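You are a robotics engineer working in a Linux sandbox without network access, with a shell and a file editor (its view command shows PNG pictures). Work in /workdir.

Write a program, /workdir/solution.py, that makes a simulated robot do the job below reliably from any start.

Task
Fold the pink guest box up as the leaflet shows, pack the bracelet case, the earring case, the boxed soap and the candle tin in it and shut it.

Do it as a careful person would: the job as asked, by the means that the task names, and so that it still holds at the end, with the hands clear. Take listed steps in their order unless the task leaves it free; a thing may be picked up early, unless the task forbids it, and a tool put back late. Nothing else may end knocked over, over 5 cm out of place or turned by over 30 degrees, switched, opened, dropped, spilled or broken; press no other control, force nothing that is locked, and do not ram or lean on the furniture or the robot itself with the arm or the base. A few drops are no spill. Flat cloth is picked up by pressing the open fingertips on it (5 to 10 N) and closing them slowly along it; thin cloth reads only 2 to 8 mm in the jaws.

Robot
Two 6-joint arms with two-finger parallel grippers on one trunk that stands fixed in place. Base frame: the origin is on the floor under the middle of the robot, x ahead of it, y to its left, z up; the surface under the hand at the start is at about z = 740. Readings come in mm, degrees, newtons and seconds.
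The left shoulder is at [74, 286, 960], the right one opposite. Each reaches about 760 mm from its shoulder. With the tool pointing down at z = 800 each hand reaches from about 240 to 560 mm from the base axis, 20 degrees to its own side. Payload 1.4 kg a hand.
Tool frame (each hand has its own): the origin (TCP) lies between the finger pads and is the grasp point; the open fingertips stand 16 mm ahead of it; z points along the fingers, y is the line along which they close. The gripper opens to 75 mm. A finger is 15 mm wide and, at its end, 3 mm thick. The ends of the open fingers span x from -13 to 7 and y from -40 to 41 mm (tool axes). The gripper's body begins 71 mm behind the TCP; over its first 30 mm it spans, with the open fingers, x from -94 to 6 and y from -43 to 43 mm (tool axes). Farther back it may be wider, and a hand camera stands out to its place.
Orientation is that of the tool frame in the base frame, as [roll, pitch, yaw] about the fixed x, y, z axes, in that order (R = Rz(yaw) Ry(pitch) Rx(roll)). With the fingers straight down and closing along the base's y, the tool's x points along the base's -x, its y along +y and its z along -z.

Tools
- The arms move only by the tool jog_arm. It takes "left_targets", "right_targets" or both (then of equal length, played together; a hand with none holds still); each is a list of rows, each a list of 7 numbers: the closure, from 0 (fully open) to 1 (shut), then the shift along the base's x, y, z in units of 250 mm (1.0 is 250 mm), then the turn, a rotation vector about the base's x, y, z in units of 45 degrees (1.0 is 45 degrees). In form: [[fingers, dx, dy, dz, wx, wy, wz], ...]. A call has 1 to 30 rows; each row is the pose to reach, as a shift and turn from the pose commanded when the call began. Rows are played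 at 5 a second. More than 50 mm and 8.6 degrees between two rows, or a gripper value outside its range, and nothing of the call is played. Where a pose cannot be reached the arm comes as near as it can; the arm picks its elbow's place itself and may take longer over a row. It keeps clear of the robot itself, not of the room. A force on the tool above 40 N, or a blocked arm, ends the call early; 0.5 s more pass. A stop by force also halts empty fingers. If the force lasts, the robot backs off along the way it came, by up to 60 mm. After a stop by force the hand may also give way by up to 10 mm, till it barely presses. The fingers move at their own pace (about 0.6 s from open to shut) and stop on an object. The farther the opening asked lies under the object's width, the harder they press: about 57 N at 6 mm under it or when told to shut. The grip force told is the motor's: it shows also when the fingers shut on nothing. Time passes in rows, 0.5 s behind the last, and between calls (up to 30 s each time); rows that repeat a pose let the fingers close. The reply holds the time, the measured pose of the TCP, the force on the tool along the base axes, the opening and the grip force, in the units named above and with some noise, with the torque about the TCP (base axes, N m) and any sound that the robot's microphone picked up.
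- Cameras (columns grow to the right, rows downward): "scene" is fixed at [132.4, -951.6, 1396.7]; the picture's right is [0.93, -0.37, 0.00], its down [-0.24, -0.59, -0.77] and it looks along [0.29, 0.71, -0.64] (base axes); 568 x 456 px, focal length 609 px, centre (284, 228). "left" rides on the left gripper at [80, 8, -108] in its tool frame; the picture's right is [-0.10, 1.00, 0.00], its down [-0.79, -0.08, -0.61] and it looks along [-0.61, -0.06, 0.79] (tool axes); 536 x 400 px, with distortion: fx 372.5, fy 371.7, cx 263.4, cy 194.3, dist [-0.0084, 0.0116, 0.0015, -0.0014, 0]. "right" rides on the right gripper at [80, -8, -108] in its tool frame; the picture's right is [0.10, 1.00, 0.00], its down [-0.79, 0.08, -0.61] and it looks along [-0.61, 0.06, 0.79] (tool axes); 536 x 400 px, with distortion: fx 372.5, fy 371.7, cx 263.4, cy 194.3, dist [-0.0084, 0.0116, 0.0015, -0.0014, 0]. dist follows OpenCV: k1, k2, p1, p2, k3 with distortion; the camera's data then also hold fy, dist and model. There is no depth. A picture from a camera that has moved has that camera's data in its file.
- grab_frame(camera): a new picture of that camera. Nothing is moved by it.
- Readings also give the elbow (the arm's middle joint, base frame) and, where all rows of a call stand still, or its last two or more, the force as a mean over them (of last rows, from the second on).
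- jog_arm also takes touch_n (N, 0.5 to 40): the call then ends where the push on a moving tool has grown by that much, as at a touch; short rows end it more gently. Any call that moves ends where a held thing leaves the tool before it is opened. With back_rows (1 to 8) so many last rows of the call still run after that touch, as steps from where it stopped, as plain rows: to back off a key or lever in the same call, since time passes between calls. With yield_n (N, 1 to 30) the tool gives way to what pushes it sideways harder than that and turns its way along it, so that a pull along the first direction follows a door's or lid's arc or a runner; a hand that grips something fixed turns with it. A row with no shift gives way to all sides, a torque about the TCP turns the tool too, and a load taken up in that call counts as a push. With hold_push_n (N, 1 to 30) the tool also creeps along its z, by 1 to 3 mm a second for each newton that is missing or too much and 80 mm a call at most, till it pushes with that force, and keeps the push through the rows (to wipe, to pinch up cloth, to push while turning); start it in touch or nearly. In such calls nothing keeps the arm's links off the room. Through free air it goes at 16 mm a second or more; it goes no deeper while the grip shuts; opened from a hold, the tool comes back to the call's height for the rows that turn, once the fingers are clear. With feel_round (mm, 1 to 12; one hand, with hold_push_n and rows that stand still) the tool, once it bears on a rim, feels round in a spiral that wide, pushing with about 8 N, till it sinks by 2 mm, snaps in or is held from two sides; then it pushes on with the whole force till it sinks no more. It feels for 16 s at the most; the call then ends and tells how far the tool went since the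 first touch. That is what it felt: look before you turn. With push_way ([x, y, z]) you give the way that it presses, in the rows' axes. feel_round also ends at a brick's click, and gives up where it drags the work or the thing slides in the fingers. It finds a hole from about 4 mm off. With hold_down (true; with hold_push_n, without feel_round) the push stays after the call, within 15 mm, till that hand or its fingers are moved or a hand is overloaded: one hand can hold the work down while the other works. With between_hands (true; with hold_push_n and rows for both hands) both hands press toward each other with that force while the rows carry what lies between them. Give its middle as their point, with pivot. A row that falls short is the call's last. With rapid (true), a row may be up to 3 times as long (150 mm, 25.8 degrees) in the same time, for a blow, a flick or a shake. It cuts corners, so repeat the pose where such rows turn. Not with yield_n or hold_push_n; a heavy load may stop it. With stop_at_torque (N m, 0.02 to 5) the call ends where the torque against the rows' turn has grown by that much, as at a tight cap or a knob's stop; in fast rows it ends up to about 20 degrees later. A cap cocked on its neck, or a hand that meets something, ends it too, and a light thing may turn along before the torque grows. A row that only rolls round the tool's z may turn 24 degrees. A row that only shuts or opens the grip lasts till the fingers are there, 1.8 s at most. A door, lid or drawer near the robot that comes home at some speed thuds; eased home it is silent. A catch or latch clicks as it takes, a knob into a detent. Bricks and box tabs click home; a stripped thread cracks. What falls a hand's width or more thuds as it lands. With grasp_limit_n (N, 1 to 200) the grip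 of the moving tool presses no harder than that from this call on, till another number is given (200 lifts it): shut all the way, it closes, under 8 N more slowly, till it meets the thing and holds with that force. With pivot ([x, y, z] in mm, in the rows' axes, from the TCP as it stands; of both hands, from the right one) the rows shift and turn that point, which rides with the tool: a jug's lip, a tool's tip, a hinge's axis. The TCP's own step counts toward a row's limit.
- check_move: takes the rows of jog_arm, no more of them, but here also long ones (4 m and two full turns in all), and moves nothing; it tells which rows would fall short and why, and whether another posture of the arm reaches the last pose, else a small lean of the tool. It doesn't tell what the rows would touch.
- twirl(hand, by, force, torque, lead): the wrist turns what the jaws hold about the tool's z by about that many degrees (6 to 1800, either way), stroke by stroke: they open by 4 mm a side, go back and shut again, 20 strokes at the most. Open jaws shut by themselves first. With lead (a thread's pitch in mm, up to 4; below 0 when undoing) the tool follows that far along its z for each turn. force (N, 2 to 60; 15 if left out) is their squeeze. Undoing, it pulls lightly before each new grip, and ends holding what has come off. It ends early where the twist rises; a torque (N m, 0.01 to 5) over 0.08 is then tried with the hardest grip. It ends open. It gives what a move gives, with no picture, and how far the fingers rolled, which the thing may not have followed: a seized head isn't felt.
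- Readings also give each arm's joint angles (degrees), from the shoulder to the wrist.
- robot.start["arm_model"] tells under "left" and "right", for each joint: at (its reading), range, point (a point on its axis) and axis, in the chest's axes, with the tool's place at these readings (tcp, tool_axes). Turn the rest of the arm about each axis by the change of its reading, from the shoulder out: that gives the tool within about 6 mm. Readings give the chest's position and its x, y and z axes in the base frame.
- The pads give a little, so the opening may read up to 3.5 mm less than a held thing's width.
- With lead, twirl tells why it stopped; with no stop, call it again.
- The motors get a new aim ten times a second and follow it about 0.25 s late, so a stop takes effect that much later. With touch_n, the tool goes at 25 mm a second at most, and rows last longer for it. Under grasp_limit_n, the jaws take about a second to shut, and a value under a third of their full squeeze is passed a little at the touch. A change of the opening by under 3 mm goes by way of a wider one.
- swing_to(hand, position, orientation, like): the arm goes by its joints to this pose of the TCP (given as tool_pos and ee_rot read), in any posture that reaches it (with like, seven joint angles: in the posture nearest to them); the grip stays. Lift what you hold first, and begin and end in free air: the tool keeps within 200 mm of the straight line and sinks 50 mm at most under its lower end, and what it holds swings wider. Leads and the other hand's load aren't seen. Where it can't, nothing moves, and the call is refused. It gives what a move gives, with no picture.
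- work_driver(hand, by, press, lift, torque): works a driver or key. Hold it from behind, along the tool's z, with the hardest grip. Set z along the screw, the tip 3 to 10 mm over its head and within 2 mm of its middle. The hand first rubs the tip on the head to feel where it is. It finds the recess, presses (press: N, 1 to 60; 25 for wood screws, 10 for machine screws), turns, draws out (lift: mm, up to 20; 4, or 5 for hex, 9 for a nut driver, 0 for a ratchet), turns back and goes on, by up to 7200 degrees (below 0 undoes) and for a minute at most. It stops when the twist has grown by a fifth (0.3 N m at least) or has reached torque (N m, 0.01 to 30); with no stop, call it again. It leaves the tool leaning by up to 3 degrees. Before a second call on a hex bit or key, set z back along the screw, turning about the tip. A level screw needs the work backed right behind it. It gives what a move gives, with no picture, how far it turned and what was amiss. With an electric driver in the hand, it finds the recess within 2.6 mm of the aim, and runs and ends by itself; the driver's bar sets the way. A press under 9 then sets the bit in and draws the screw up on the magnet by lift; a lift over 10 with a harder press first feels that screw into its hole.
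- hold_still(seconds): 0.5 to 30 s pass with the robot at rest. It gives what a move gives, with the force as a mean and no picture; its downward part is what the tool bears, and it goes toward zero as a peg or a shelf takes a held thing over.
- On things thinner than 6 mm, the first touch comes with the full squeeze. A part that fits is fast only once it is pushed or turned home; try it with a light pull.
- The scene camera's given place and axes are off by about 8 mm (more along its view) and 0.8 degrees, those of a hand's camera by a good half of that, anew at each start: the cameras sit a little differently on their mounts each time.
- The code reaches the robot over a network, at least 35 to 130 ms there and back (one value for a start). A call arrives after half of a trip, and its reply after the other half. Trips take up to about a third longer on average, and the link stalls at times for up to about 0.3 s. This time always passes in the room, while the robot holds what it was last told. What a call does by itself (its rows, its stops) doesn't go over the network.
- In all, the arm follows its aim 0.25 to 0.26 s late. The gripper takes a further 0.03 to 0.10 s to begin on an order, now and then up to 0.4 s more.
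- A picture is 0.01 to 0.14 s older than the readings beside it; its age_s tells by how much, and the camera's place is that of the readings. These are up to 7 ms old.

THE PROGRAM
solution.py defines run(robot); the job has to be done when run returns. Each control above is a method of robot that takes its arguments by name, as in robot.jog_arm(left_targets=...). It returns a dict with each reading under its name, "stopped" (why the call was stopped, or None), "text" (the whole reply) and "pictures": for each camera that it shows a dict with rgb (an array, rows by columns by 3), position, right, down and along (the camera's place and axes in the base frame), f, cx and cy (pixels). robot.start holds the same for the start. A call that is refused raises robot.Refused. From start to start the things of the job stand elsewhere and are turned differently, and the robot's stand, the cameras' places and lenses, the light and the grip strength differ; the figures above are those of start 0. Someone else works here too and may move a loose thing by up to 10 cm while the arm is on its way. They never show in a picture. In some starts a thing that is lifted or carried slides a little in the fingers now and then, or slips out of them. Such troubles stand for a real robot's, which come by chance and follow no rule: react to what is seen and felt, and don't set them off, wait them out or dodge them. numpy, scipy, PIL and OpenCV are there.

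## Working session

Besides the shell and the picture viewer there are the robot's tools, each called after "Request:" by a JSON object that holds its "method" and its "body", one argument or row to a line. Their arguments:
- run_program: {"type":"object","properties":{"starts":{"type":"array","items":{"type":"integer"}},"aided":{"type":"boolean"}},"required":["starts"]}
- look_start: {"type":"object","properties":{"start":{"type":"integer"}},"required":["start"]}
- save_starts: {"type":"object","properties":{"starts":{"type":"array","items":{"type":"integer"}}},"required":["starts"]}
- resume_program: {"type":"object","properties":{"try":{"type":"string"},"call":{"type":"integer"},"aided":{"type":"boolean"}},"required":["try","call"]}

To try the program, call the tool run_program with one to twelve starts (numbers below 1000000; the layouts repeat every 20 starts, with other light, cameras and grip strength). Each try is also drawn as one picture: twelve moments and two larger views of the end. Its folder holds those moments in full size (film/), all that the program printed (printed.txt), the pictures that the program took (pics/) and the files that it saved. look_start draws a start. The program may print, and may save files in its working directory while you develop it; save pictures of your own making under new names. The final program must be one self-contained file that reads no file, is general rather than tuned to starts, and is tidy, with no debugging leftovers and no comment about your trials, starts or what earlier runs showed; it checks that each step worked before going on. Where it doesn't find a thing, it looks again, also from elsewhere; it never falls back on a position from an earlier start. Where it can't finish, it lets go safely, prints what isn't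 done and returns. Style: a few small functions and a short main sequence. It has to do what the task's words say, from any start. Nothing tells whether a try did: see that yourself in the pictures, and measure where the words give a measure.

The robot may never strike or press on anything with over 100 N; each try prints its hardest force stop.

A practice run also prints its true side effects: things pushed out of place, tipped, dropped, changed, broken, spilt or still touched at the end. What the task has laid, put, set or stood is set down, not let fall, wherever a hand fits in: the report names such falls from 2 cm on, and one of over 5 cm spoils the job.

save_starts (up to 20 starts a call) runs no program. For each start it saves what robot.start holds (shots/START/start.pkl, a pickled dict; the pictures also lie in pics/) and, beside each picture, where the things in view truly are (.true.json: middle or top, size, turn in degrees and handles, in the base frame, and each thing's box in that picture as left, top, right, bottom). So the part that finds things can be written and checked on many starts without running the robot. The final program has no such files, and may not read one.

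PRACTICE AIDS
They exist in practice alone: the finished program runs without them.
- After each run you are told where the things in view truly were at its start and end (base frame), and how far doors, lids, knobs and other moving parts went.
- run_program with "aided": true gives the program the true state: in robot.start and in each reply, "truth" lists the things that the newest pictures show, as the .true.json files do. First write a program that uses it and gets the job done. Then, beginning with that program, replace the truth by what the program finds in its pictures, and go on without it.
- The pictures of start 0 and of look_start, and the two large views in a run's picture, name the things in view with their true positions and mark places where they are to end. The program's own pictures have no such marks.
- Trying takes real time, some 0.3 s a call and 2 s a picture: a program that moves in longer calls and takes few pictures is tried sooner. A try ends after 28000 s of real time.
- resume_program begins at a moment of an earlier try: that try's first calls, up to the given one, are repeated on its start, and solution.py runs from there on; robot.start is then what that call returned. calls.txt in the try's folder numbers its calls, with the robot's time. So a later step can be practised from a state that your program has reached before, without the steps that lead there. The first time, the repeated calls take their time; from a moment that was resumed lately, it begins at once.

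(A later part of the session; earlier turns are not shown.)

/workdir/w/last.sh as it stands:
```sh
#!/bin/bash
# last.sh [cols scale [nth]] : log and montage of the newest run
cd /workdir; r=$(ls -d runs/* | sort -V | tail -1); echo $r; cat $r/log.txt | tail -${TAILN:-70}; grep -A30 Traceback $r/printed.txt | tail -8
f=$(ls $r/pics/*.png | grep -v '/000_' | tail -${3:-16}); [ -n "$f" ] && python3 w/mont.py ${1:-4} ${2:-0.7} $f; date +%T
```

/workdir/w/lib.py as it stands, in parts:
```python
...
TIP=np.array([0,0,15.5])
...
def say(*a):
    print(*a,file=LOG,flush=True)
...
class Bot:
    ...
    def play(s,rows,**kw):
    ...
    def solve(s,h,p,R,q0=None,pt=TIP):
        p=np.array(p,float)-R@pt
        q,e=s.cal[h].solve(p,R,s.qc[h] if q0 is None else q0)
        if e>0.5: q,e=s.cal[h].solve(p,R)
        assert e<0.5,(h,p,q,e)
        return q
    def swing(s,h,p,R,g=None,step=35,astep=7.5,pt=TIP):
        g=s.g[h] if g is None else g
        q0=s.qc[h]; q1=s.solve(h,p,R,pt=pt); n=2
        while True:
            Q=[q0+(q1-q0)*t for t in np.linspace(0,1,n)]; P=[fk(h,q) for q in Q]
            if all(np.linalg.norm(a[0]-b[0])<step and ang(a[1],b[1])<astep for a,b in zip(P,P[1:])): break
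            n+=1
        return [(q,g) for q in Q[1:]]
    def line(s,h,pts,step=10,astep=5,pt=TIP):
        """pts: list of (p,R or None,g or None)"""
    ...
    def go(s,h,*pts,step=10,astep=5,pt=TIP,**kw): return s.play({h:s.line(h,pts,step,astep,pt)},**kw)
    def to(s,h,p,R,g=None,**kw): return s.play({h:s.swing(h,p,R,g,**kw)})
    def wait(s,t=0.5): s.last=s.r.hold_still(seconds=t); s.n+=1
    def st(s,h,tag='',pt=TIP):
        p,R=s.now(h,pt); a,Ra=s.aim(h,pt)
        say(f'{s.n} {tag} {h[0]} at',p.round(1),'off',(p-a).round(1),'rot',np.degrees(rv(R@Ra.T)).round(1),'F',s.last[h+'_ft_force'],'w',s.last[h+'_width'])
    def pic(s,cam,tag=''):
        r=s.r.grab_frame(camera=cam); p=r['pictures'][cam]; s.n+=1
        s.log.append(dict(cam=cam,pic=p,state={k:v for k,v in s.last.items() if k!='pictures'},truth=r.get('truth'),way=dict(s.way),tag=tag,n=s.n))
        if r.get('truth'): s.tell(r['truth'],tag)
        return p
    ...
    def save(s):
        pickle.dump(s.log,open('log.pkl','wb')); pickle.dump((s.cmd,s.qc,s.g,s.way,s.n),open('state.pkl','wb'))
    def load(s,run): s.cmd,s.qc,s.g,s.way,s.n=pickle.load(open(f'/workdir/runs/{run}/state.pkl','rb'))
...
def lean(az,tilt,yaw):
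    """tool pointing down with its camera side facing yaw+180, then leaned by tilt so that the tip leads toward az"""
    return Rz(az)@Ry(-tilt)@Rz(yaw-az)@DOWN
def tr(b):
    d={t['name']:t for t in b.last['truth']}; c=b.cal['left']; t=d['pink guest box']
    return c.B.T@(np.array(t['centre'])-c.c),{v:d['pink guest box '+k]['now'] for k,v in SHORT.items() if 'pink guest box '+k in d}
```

View /workdir/start0/pics/000_scene.png

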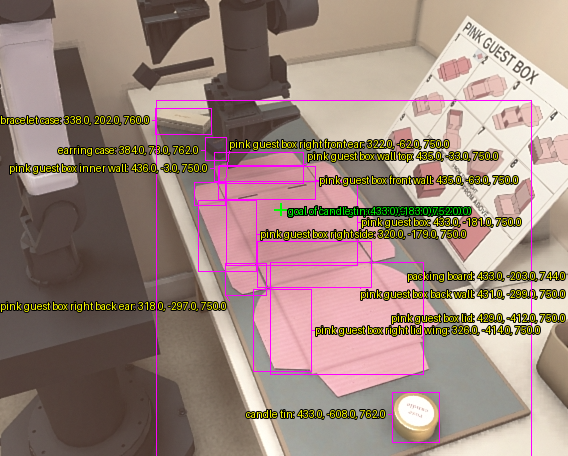

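```bash
cd /workdir; ls shots/6 shots/6/pics; python3 -c "
import json,glob
for f in glob.glob('shots/6/pics/*scene*.true.json'):
    d=json.load(open(f))
    for t in (d if isinstance(d,list) else d.get('things',d)): print(t)
"; ls runs/009_start6 runs/009_start6/pics; cat runs/009_start6/log.txt
```

```text
shots/6:
pics
start.pkl

shots/6/pics:
000_left.json
000_left.png
000_left.true.json
000_right.json
000_right.png
000_right.true.json
000_scene.json
000_scene.png
000_scene.true.json
{'name': 'pink guest box', 'centre': [448.0, -28.0, 750.0], 'size': [173.0, 183.0, 3.0], 'yaw': 179.0, 'tilt': 0, 'foot_top_z': [749.0, 752.0], 'box': [212, 181, 316, 280]}
{'name': 'bracelet case', 'centre': [542.0, 348.0, 760.0], 'size': [115.0, 40.0, 22.0], 'yaw': -179.0, 'tilt': 0, 'foot_top_z': [749.0, 771.0], 'box': [105, 116, 137, 159]}
{'name': 'pink guest box inside', 'top': [448.0, -30.0, 752.0], 'size': [146.0, 146.0], 'yaw': 179.0}
{'name': 'earring case', 'centre': [311.0, 179.0, 762.0], 'size': [46.0, 46.0, 26.0], 'yaw': -176.0, 'tilt': 0, 'foot_top_z': [749.0, 775.0], 'box': [139, 247, 167, 273]}
{'name': 'boxed soap', 'centre': [405.0, 372.0, 760.0], 'size': [65.0, 42.0, 22.0], 'yaw': 118.0, 'tilt': 0, 'foot_top_z': [749.0, 771.0], 'box': [70, 188, 82, 199]}
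{'name': 'candle tin', 'centre': [414.0, -431.0, 762.0], 'size': [54.0, 54.0, 26.0], 'yaw': -20.0, 'tilt': 0, 'foot_top_z': [749.0, 775.0], 'box': [426, 285, 454, 310]}
{'name': 'pink guest box right front ear', 'centre': [338.0, 92.0, 750.0], 'handles': [[343.0, 114.0, 750.0]], 'moves': 'turns', 'axis': [1.0, -0.02, 0.0], 'pivot': [336.0, 63.0, 750.0], 'now': -0.0, 'shut_open': [90.0, 0.0], 'box': [181, 247, 213, 276]}
{'name': 'pink guest box lid flap', 'centre': [441.0, -368.0, 750.0], 'handles': [[441.0, -383.0, 750.0]], 'moves': 'turns', 'axis': [-1.0, 0.02, 0.0], 'pivot': [441.0, -346.0, 750.0], 'now': 0.0, 'shut_open': [90.0, 0.0], 'box': [394, 241, 430, 310]}
{'name': 'pink guest box inner wall', 'centre': [452.0, 149.0, 750.0], 'handles': [[453.0, 168.0, 750.0]], 'moves': 'turns', 'axis': [1.0, -0.02, 0.0], 'pivot': [452.0, 123.0, 750.0], 'now': 0.0, 'shut_open': [90.0, 0.0], 'box': [170, 169, 213, 243]}
{'name': 'pink guest box wall top', 'centre': [451.0, 120.0, 750.0], 'moves': 'turns', 'axis': [1.0, -0.02, 0.0], 'pivot': [451.0, 117.0, 750.0], 'now': -0.0, 'shut_open': [90.0, 0.0], 'box': [187, 175, 216, 244]}
{'name': 'pink guest box right lid wing', 'centre': [340.0, -261.0, 750.0], 'handles': [[324.0, -273.0, 750.0]], 'moves': 'turns', 'axis': [0.02, 1.0, 0.0], 'pivot': [361.0, -258.0, 750.0], 'now': 0.0, 'shut_open': [90.0, 0.0], 'box': [318, 286, 389, 327]}
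{'name': 'pink guest box front wall', 'centre': [451.0, 90.0, 750.0], 'moves': 'turns', 'axis': [1.0, -0.02, 0.0], 'pivot': [450.0, 64.0, 750.0], 'now': -0.0, 'shut_open': [90.0, 0.0], 'box': [189, 174, 238, 253]}
{'name': 'pink guest box right side', 'centre': [335.0, -26.0, 750.0], 'moves': 'turns', 'axis': [0.02, 1.0, 0.0], 'pivot': [362.0, -26.0, 750.0], 'now': 0.0, 'shut_open': [90.0, 0.0], 'box': [205, 254, 291, 302]}
{'name': 'pink guest box lid', 'centre': [443.0, -259.0, 750.0], 'moves': 'turns', 'axis': [-1.0, 0.02, 0.0], 'pivot': [445.0, -173.0, 750.0], 'now': 0.0, 'shut_open': [90.0, 0.0], 'box': [316, 215, 413, 311]}
{'name': 'packing board', 'centre': [448.0, -50.0, 744.0], 'size': [880.0, 310.0, 9.0], 'yaw': -91.0, 'tilt': 0, 'foot_top_z': [740.0, 749.0], 'box': [65, 114, 483, 364]}
{'name': 'pink guest box left front ear', 'centre': [564.0, 87.0, 750.0], 'handles': [[554.0, 110.0, 750.0]], 'moves': 'turns', 'axis': [1.0, -0.02, 0.0], 'pivot': [564.0, 58.0, 750.0], 'now': -0.0, 'shut_open': [90.0, 0.0], 'box': [215, 156, 247, 181]}
runs/009_start6:
calls.txt
film
film.png
log.pkl
log.txt
pics
printed.txt
solution.py
state.pkl

runs/009_start6/pics:
000_left.json
000_left.png
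000_right.json
000_right.png
000_scene.json
000_scene.png
004_scene.json
004_scene.png
011_right.json
011_right.png
015_right.json
015_right.png
019_right.json
019_right.png
023_right.json
023_right.png
026_right.json
026_right.png
030_right.json
030_right.png
034_right.json
034_right.png
040_scene.json
040_scene.png
   ! 1 ["right hand out of reach, approached as far as the arm can: row 12 (row 12: the arm would meet the robot's body; short by 4.0 mm and 1.0 degrees)"]
2  l at [52.7  1.1  2.1] off [ 2.7  1.1 10. ] rot [-0.2 -0.2  0.4] F [-3.8, 2.9, 6.0] w 0.0
3  TRUE box [ 0.  0. -2.] yaw 179.0 tilt 0 Sn=0.0 Sf=0.0 Eff=0.0 Ebn=0.0 Ebf=0.0 F=0.0 T=-0.0 B=0.0 Wn=-0.0
4  l at [23.1 -1.9  2.4] off [18.1 -1.9 10.3] rot [-1.2 -3.5  0.8] F [4.2, -1.3, 1.2] w 0.0
      [-4. -1. -2.] {}
5  l at [20.7 66.7  0.2] off [ 0.6 -3.3 30.1] rot [-1.3 -0.  -0. ] F [-5.1, 4.9, 14.0] w 0.0
      [-5. -0. -2.] {}
6  r at [-156.2  -60.1   -5.5] off [ 1.3 -0.1  7.5] rot [-0.  -0.8 -0.1] F [-3.1, -1.5, 8.2] w 0.2
      [-5. -0. -2.] {}
7  r at [-154.8  -61.2   -5.6] off [-23.3  -1.2   7.4] rot [-1.7  2.8  1.7] F [-14.3, -0.8, 15.9] w 0.2
      [-5. -0. -2.] {}
8  TRUE box [-5. -0. -2.] yaw 179.0 tilt 0 Sn=0.0 Sf=0.0 Efn=0.0 Eff=0.0 Ebn=0.0 F=0.0 T=-0.0 I=-0.0 B=0.0
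9 5 r at [-154.5  -60.7   -5.4] off [-24.7  -0.6  -1.7] rot [-1.1  4.2  1.6] F [-10.7, 0.9, 7.8] w 0.2
      [-5. -1. -2.] {}
10 15 r at [-135.8  -61.5    2. ] off [-6.3 -1.5 -1. ] rot [ 0.   1.  -0.3] F [-1.6, -0.1, 1.3] w 0.2
      [-5. -1. -2.] {}
11 30 r at [-130.3  -60.4    9.2] off [-3.4 -0.4 -3.4] rot [0.1 0.4 0.1] F [-1.1, -0.5, -1.3] w 0.2
      [-5. -1. -2.] {}
12  TRUE box [-5. -1. -2.] yaw 179.0 tilt 0 Sn=0.0 Sf=0.0 Efn=0.0 Eff=0.0 Ebn=0.0 F=0.0 T=-0.0 I=-0.0 B=0.0
13 back r at [-128.8  -58.7    0.1] off [1.  1.3 3.8] rot [ 0.3 -0.4  0. ] F [-0.6, -0.7, 2.4] w 0.2
      [-4. -1. -2.] {}
14 60 r at [-116.4  -61.7   27.3] off [-1.5 -1.6 -1.1] rot [-0.3 -0.3 -0.1] F [0.1, 0.4, -1.4] w 0.2
      [-4. -1. -2.] {}
15  TRUE box [-4. -1. -2.] yaw 179.0 tilt 0 Sn=-0.0 Sf=0.0 Efn=0.0 Eff=0.0 Ebn=0.0 F=0.0 T=-0.0 I=-0.0 B=0.0
16 back r at [-127.5  -60.5    9.1] off [ 1.4 -0.5  2.8] rot [ 0.3 -0.3 -0.1] F [0.2, 0.5, 2.6] w 0.2
      [-4. -1. -2.] {}
17 90 r at [-97.6 -60.4  37. ] off [-1.1 -0.4  1. ] rot [ 0.1 -0.6 -0.1] F [-0.7, -0.7, 0.4] w 0.2
      [-4. -1. -2.] {}
18  TRUE box [-4. -1. -2.] yaw 179.0 tilt 0 Sn=0.0 Sf=0.0 Efn=0.0 Eff=0.0 Ebn=0.0 F=0.0 T=-0.0 I=-0.0 B=0.0
19 back r at [-121.8  -60.2   22.2] off [ 2.  -0.2  3.6] rot [ 0.2 -0.3 -0.1] F [-0.5, 0.3, 1.3] w 0.2
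      [-4. -1. -2.] {}
20 110 r at [-84.4 -60.7  37.7] off [-1.2 -0.7  2.3] rot [ 0.2 -0.6 -0.1] F [-1.0, -1.9, -0.1] w 0.2
      [-4. -1. -2.] {}
21  TRUE box [-4. -1. -2.] yaw 179.0 tilt 0 Sn=0.0 Sf=0.0 Efn=0.0 Eff=0.0 Ebn=0.0 F=0.0 T=-0.0 I=-0.0 B=0.0
22 back r at [-118.5  -61.4   24.9] off [ 1.3 -1.4  1. ] rot [ 0.  -0.2 -0.1] F [0.4, 1.5, 0.2] w 0.2
      [-4. -1. -2.] {}
23 130 r at [-72.6 -60.6  32.6] off [-1.6 -0.6  2.3] rot [-0.1 -0.4 -0.2] F [-2.2, -2.6, 0.5] w 0.2
      [-4. -1. -2.] {}
24  TRUE box [-4. -1. -2.] yaw 179.0 tilt 0 Sn=0.0 Sf=0.0 Efn=0.0 Eff=0.0 Ebn=0.0 F=0.0 T=-0.0 I=-0.0 B=0.0
25 back r at [-114.3  -62.5   27.2] off [ 0.5 -2.5 -1.2] rot [-0.2  0.  -0.1] F [1.9, 1.1, -1.1] w 0.2
      [-4. -1. -2.] {}
26 150 r at [-62.7 -61.5  23. ] off [-1.6 -1.5  1.7] rot [-0.1 -0.4 -0.1] F [-2.5, -1.6, 1.7] w 0.2
      [-4. -1. -2.] {}
27  TRUE box [-4. -1. -2.] yaw 179.0 tilt 0 Sn=0.0 Sf=0.0 Efn=0.0 Eff=0.0 Ebn=0.0 F=0.0 T=-0.0 I=-0.0 B=0.0
28 back r at [-108.2  -62.    30.9] off [ 1.  -2.  -1.1] rot [-0.3  0.2 -0.1] F [2.0, 1.9, -1.3] w 0.2
      [-4. -1. -2.] {}
      [-4. -1. -2.] {}
      [-3. -2. -2.] {}
31  TRUE box [-3. -2. -2.] yaw 179.0 tilt 0 Sn=0.0 Sf=0.0 Efn=0.0 Eff=0.0 Ebn=0.0 F=0.0 T=-0.0 I=-0.0 B=0.0
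31  l at [22.5 65.2  0.3] off [ 2.5 -4.7 30.2] rot [-2.  -0.2 -0. ] F [-5.6, 4.3, 12.9] w 0.0
```

```bash
cd /workdir; cat w/mont.py; ls runs/002_start0/pics | head -30; ls pics
```

```text
import sys,glob
from PIL import Image,ImageDraw
def mont(files,out='/workdir/w/a.png',cols=4,scale=1.0,labels=None):
    ims=[Image.open(f).convert('RGB') if isinstance(f,str) else Image.fromarray(f) for f in files]
    w=int(max(i.width for i in ims)*scale);h=int(max(i.height for i in ims)*scale)
    cols=min(cols,len(ims))
    W=Image.new('RGB',(w*cols,h*((len(ims)+cols-1)//cols)))
    for k,(i,f) in enumerate(zip(ims,files)):
        i=i.resize((int(i.width*scale),int(i.height*scale)),Image.LANCZOS)
        lab=labels[k] if labels else (f.split('/')[-1][:-4] if isinstance(f,str) else str(k))
        d=ImageDraw.Draw(i);d.rectangle((0,0,7*len(lab)+4,13),fill=(0,0,0));d.text((2,1),lab,fill=(255,255,0))
        W.paste(i,(w*(k%cols),h*(k//cols)))
    W.save(out)
if __name__=='__main__':
    mont(sys.argv[3:],cols=int(sys.argv[1]),scale=float(sys.argv[2]))
000_left.json
000_left.png
000_right.json
000_right.png
000_scene.json
000_scene.png
003_right.json
003_right.png
006_right.json
006_right.png
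007_scene.json
007_scene.png
009_right.json
009_right.png
```

```bash
cd /workdir; python3 w/mont.py 3 0.9 shots/6/pics/000_scene.png shots/6/pics/000_left.png shots/6/pics/000_right.png runs/009_start6/pics/004_scene.png runs/009_start6/pics/011_right.png runs/009_start6/pics/040_scene.png
```

```text
(no output)
```

View /workdir/w/a.png

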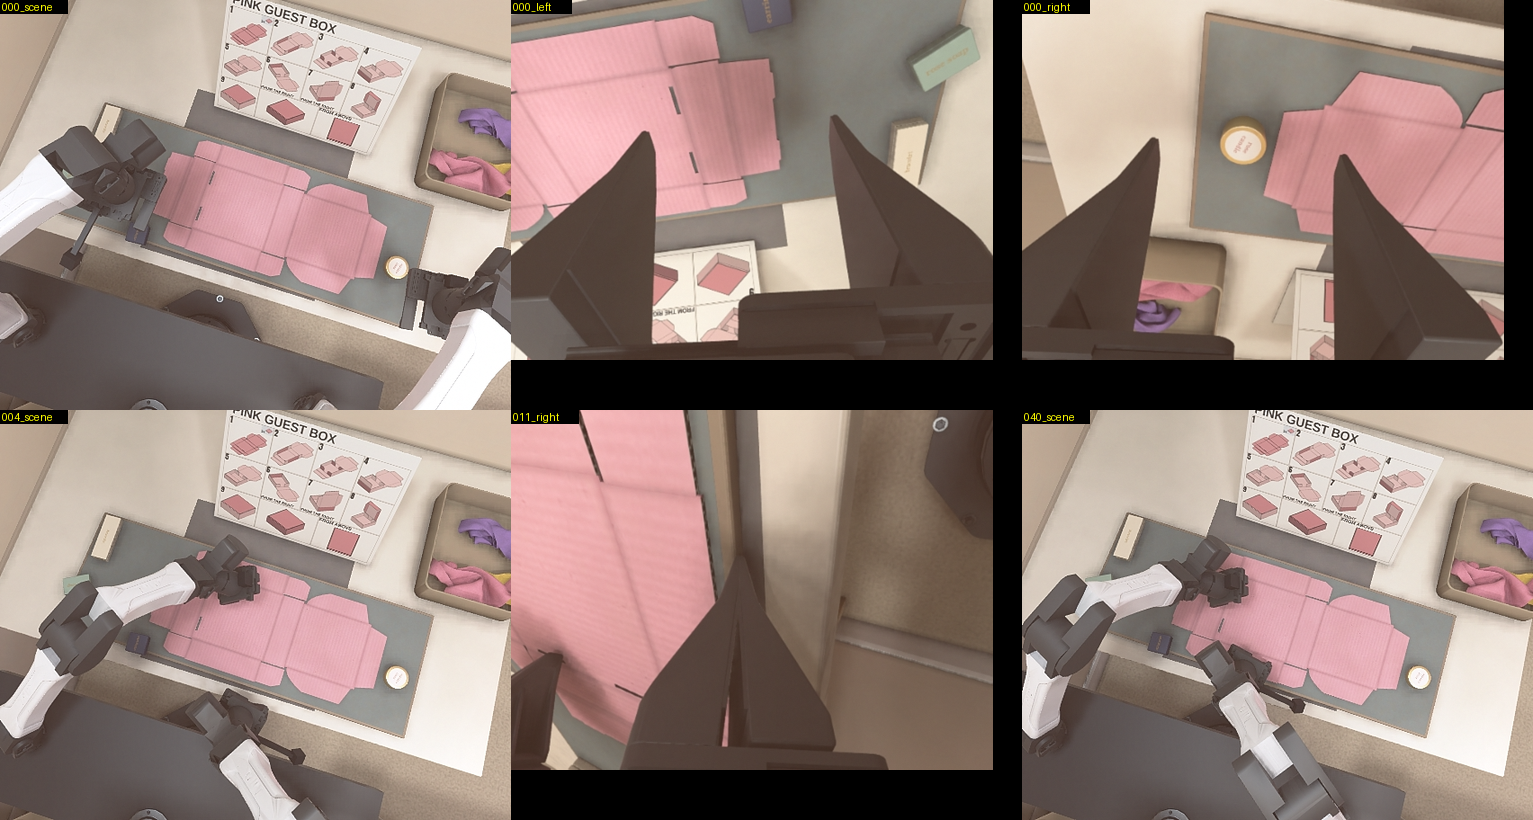

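```bash
cd /workdir; cat > solution.py <<'E'
import sys; sys.path.insert(0,'/workdir/w')
from lib import *
def run(robot):
    C=pickle.load(open('/workdir/w/C.pkl','rb')); b=Bot(robot,{h:C['003_start6',h] for h in SIGN})
    def T(tag=''):
        c,a=tr(b); t=[t for t in b.last['truth'] if t['name']=='pink guest box'][0]
        say('    ',tag,c.round(0),t['yaw'],t['tilt'],{k:v for k,v in a.items() if abs(v)>.2})
    def both(x,z,step=4,tag=''):
        b.play({'left':b.line('left',[([x,0,z],)],step),'right':b.line('right',[([-x,0,z],)],step)}); b.st('left',tag); b.st('right',tag); T()
    try:
        RL=lean(180,3,-80); RR=lean(0,8,90)
        b.play({'left':b.swing('left',[146,0,40],RL,1),'right':b.swing('right',[-146,0,40],RR,1)})
        both(147,-7,8)
        both(115,-7)
        both(115,0,2); both(115,6,2); both(115,12,2); both(115,20,2)
        b.pic('scene')
        both(105,30); both(90,35); both(100,35); both(120,35); b.pic('scene')
    finally: b.save()
E
python3 - <<'E'
import sys; sys.path.insert(0,'/workdir/w')
from lib import *
C=pickle.load(open('/workdir/w/C.pkl','rb'))
for t in (10,3,0,-5):
  for y in (0,40):
    R=lean(180,t,-80); print(t,y,C['003_start6','left'].solve(np.array([147,y,-7])-R@TIP,R))
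R=lean(0,10,90); print(C['003_start6','right'].solve(np.array([-147,0,-7])-R@TIP,R))
E
```

```text
10 0 (array([ 31.97,  87.58,  10.22,  84.22,  80.25, -42.49]), 141.0153836055096)
10 40 (array([ 29.09,  87.34,  10.82,  84.56,  80.97, -46.96]), 121.85818390322288)
3 0 (array([ 33.06,  87.39,  10.23,  79.57,  84.19, -42.94]), 117.98657840516637)
3 40 (array([ 30.1 ,  86.79,  11.41,  79.01,  84.57, -47.27]), 96.50291258483804)
0 0 (array([ 33.54,  87.37,  10.24,  77.49,  85.91, -43.08]), 107.99854549716805)
0 40 (array([ 30.54,  86.62,  11.66,  76.56,  86.12, -47.26]), 85.66260052921658)
-5 0 (array([ 34.34,  87.4 ,  10.3 ,  73.85,  88.81, -43.22]), 91.2845832098235)
-5 40 (array([ 31.29,  86.44,  12.08,  72.45,  88.73, -47.04]), 67.94001154523659)
(array([ 56.38,  37.91, 106.67,  29.52,  97.74, -29.54]), 5.8613605817317986e-05)
```

```bash
cd /workdir; cat >> w/lib.py <<'E'
def mkT(b):
    def T(tag=''):
        c,a=tr(b); t=[t for t in b.last['truth'] if t['name']=='pink guest box'][0]
        say('    ',tag,c.round(0),t['yaw'],t['tilt'],{k:v for k,v in a.items() if abs(v)>.2})
    return T
E
cat > solution.py <<'E'
import sys; sys.path.insert(0,'/workdir/w')
from lib import *
def run(robot):
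    C=pickle.load(open('/workdir/w/C.pkl','rb')); b=Bot(robot,{h:C['003_start6',h] for h in SIGN}); T=mkT(b)
    def r(x,z,step=4,y=0): b.go('right',([x,y,z],),step=step); b.st('right',(x,z)); T()
    try:
        RL=lean(-60,40,-60); RR=lean(0,6,90)
        b.play({'left':b.swing('left',[10,0,40],RL,1),'right':b.swing('right',[-146,0,40],RR,1)})
        b.go('left',([10,0,-32],),step=9); b.st('left')
        r(-147,-7,8); r(-110,-7)
        for z in (-2,2,6,10,16,24): r(-110,z,2)
        r(-100,35); r(-90,40); r(-120,30);r(-150,20); b.wait(3); T()
        b.pic('right')
    finally: b.save()
E
```

```text
(no output)
```

Request:
{"method": "run_program", "body": {
  "starts": [6],
  "aided": true
}}

```text
start 6: the program ran to its end; ended at 23 s after 16 calls; force stops 0; side effects: guest box is still touched; picture: runs/010_start6/film.png
truly, at the start (base frame, mm): pink guest box middle [448.0, -28.0, 750.0], turned 179.0 degrees; bracelet case middle [542.0, 348.0, 760.0], turned -179.0 degrees; pink guest box inside top [448.0, -30.0, 752.0], turned 179.0 degrees; earring case middle [311.0, 179.0, 762.0], turned -176.0 degrees; boxed soap middle [405.0, 372.0, 760.0], turned 118.0 degrees; candle tin middle [414.0, -431.0, 762.0], turned -20.0 degrees; pink guest box right front ear middle [338.0, 92.0, 750.0], turned to -0.0 degrees (shut 90.0, open 0.0); pink guest box lid flap middle [441.0, -368.0, 750.0], turned to 0.0 degrees (shut 90.0, open 0.0); pink guest box inner wall middle [452.0, 149.0, 750.0], turned to 0.0 degrees (shut 90.0, open 0.0); pink guest box wall top middle [451.0, 120.0, 750.0], turned to -0.0 degrees (shut 90.0, open 0.0); pink guest box right lid wing middle [340.0, -261.0, 750.0], turned to 0.0 degrees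 (shut 90.0, open 0.0); pink guest box front wall middle [451.0, 90.0, 750.0], turned to -0.0 degrees (shut 90.0, open 0.0); pink guest box right side middle [335.0, -26.0, 750.0], turned to 0.0 degrees (shut 90.0, open 0.0); pink guest box lid middle [443.0, -259.0, 750.0], turned to 0.0 degrees (shut 90.0, open 0.0); packing board middle [448.0, -50.0, 744.0], turned -91.0 degrees; pink guest box left front ear middle [564.0, 87.0, 750.0], turned to -0.0 degrees (shut 90.0, open 0.0)
truly, at the end (base frame, mm): pink guest box middle [450.0, -29.0, 750.0], turned 179.0 degrees; bracelet case middle [543.0, 348.0, 760.0], turned -179.0 degrees; pink guest box inside top [450.0, -31.0, 752.0], turned 179.0 degrees; earring case middle [311.0, 179.0, 762.0], turned -176.0 degrees; boxed soap middle [405.0, 372.0, 760.0], turned 118.0 degrees; candle tin middle [414.0, -431.0, 762.0], turned -20.0 degrees; packing board middle [448.0, -50.0, 744.0], turned -91.0 degrees; pink guest box left side middle [563.0, -32.0, 750.0], turned to 0.0 degrees (shut 90.0, open 0.0); pink guest box right side middle [337.0, -27.0, 750.0], turned to 0.0 degrees (shut 90.0, open 0.0); pink guest box right back ear middle [334.0, -145.0, 751.0], turned to 0.1 degrees (shut 90.0, open 0.0); pink guest box front wall middle [452.0, 89.0, 750.0], turned to 0.0 degrees (shut 90.0, open 0.0); pink guest box back wall middle [447.0, -148.0, 750.0], turned to 0.0 degrees (shut 90.0, open 0.0); pink guest box wall top middle [453.0, 119.0, 750.0], turned to -0.0 degrees (shut 90.0, open 0.0); pink guest box left front ear middle [565.0, 86.0, 751.0], turned to 0.0 degrees (shut 90.0, open 0.0); pink guest box left back ear middle [560.0, -149.0, 751.0], turned to 0.0 degrees (shut 90.0, open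 0.0); pink guest box right front ear middle [339.0, 90.0, 751.0], turned to 0.0 degrees (shut 90.0, open 0.0)
truly, parts that move: pink guest box right front ear turns from 90 (shut) to 0 (open) degrees: -0 at the start, -0 to -0 on the way, 0 at the end; pink guest box lid flap turns from 90 (shut) to 0 (open) degrees: 0 at the start, 0 to 0 on the way, 0 at the end; pink guest box inner wall turns from 90 (shut) to 0 (open) degrees: 0 at the start, 0 to 0 on the way, 0 at the end; pink guest box wall top turns from 90 (shut) to 0 (open) degrees: -0 at the start, -0 to -0 on the way, -0 at the end; pink guest box right lid wing turns from 90 (shut) to 0 (open) degrees: 0 at the start, 0 to 0 on the way, 0 at the end; pink guest box front wall turns from 90 (shut) to 0 (open) degrees: -0 at the start, -0 to -0 on the way, 0 at the end; pink guest box right side turns from 90 (shut) to 0 (open) degrees: 0 at the start, 0 to 0 on the way, 0 at the end; pink guest box lid turns from 90 (shut) to 0 (open) degrees: 0 at the start, 0 to 0 on the way, 0 at the end
```

```bash
cd /workdir; w/last.sh
```

```text
runs/010_start6
   ! 1 ['right hand out of reach, approached as far as the arm can: row 14 (row 14: the arm would meet the other arm; short by 23.0 mm and 4.0 degrees)']
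2  l at [18.1 -2.4  0.7] off [ 8.1 -2.4 32.6] rot [-1.7 -1.1  0.3] F [-9.9, 8.6, 14.5] w 0.0
   ! 3 ['right hand out of reach, approached as far as the arm can: row 4 (row 4: the arm would meet the other arm; short by 7.0 mm and 0.0 degrees)', 'the right forearm leant on something, up to 5 N']
3 (-147, -7) r at [-97.6 -58.7  67.6] off [ 0.2 -1.   0.1] rot [-0.   0.1 -0.1] F [0.8, -3.6, 2.8] w 0.2
      [ 1. -1. -2.] 179.0 0 {}
   ! 4 ['right hand out of reach, approached as far as the arm can: row 1 (row 1: the arm would meet the other arm; short by 3.0 mm and 0.0 degrees)', 'the right forearm leant on something, up to 5 N']
4 (-110, -7) r at [-97.7 -58.7  67.6] off [ 0.2 -1.   0.1] rot [-0.   0.1 -0.1] F [1.5, -3.7, 2.6] w 0.2
      [ 1. -1. -2.] 179.0 0 {}
   ! 5 ['right hand out of reach, approached as far as the arm can: row 2 (row 2: the arm would meet the other arm; short by 4.0 mm and 0.0 degrees)', 'the right forearm leant on something, up to 5 N']
5 (-110, -2) r at [-97.7 -58.7  67.5] off [ 0.2 -1.   0.1] rot [-0.   0.1 -0.1] F [-0.6, -3.9, 3.0] w 0.2
      [ 1. -1. -2.] 179.0 0 {}
   ! 6 ['right hand out of reach, approached as far as the arm can: row 2 (row 2: the arm would meet the other arm; short by 4.0 mm and 0.0 degrees)', 'the left forearm leant on something, up to 5 N']
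6 (-110, 2) r at [-97.7 -58.7  67.5] off [ 0.2 -1.   0.1] rot [-0.   0.1 -0.1] F [0.2, -4.5, 2.1] w 0.2
      [ 1. -1. -2.] 179.0 0 {}
   ! 7 ['right hand out of reach, approached as far as the arm can: row 2 (row 2: the arm would meet the other arm; short by 4.0 mm and 0.0 degrees)', 'the left forearm leant on something, up to 5 N']
7 (-110, 6) r at [-97.8 -58.7  67.4] off [ 0.2 -1.   0.1] rot [-0.   0.1 -0.1] F [0.9, -3.7, 1.9] w 0.2
      [ 1. -1. -2.] 179.0 0 {}
   ! 8 ['right hand out of reach, approached as far as the arm can: row 2 (row 2: the arm would meet the other arm; short by 4.0 mm and 0.0 degrees)', 'the left forearm leant on something, up to 5 N']
8 (-110, 10) r at [-97.8 -58.7  67.4] off [ 0.2 -1.   0.1] rot [-0.   0.1 -0.1] F [0.7, -3.4, 2.9] w 0.2
      [ 1. -1. -2.] 179.0 0 {}
   ! 9 ['right hand out of reach, approached as far as the arm can: row 2 (row 2: the arm would meet the other arm; short by 4.0 mm and 0.0 degrees)', 'the left forearm leant on something, up to 5 N']
9 (-110, 16) r at [-97.8 -58.7  67.3] off [ 0.2 -1.   0.1] rot [-0.   0.1 -0.1] F [0.1, -4.0, 2.3] w 0.2
      [ 1. -1. -2.] 179.0 0 {}
   ! 10 ['right hand out of reach, approached as far as the arm can: row 2 (row 2: the arm would meet the other arm; short by 4.0 mm and 0.0 degrees)', 'the left forearm leant on something, up to 5 N']
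10 (-110, 24) r at [-97.8 -58.8  67.3] off [ 0.2 -1.   0.1] rot [-0.   0.1 -0.1] F [-0.4, -3.1, 2.1] w 0.2
      [ 1. -1. -2.] 179.0 0 {}
   ! 11 ['right hand out of reach, approached as far as the arm can: row 1 (row 1: the arm would meet the other arm; short by 4.0 mm and 0.0 degrees)', 'the left forearm leant on something, up to 5 N']
11 (-100, 35) r at [-97.8 -58.6  67.2] off [ 0.4 -0.8  0.1] rot [ 0.   0.  -0.1] F [0.2, -3.5, 2.7] w 0.2
      [ 1. -1. -2.] 179.0 0 {}
   ! 12 ['right hand out of reach, approached as far as the arm can: row 1 (row 1: the arm would meet the other arm; short by 4.0 mm and 0.0 degrees)', 'the left forearm leant on something, up to 5 N']
12 (-90, 40) r at [-97.5 -58.4  67.1] off [ 0.7 -0.6  0. ] rot [ 0.1 -0.  -0.1] F [1.3, -3.6, 2.1] w 0.2
      [ 2. -1. -2.] 179.0 0 {}
   ! 13 ['right hand out of reach, approached as far as the arm can: row 1 (row 1: the arm would meet the other arm; short by 4.0 mm and 0.0 degrees)', 'the left forearm leant on something, up to 5 N']
13 (-120, 30) r at [-97.9 -58.8  67.1] off [ 0.2 -1.   0.1] rot [-0.   0.1 -0.1] F [1.0, -4.1, 2.3] w 0.2
      [ 2. -1. -2.] 179.0 0 {}
   ! 14 ['right hand out of reach, approached as far as the arm can: row 1 (row 1: the arm would meet the other arm; short by 4.0 mm and 0.0 degrees)', 'the left forearm leant on something, up to 5 N']
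14 (-150, 20) r at [-97.9 -58.7  67.1] off [ 0.3 -0.9  0.1] rot [-0.   0.1 -0.1] F [0.4, -3.5, 1.7] w 0.2
      [ 2. -1. -2.] 179.0 0 {}
      [ 2. -1. -2.] 179.0 0 {}
16  TRUE box [ 2. -1. -2.] yaw 179.0 tilt 0 Sn=0.0 Sf=0.0 Efn=0.0 Eff=0.0 Ebn=0.1 Ebf=0.0 F=0.0 T=-0.0 B=0.0
16:27:05
```

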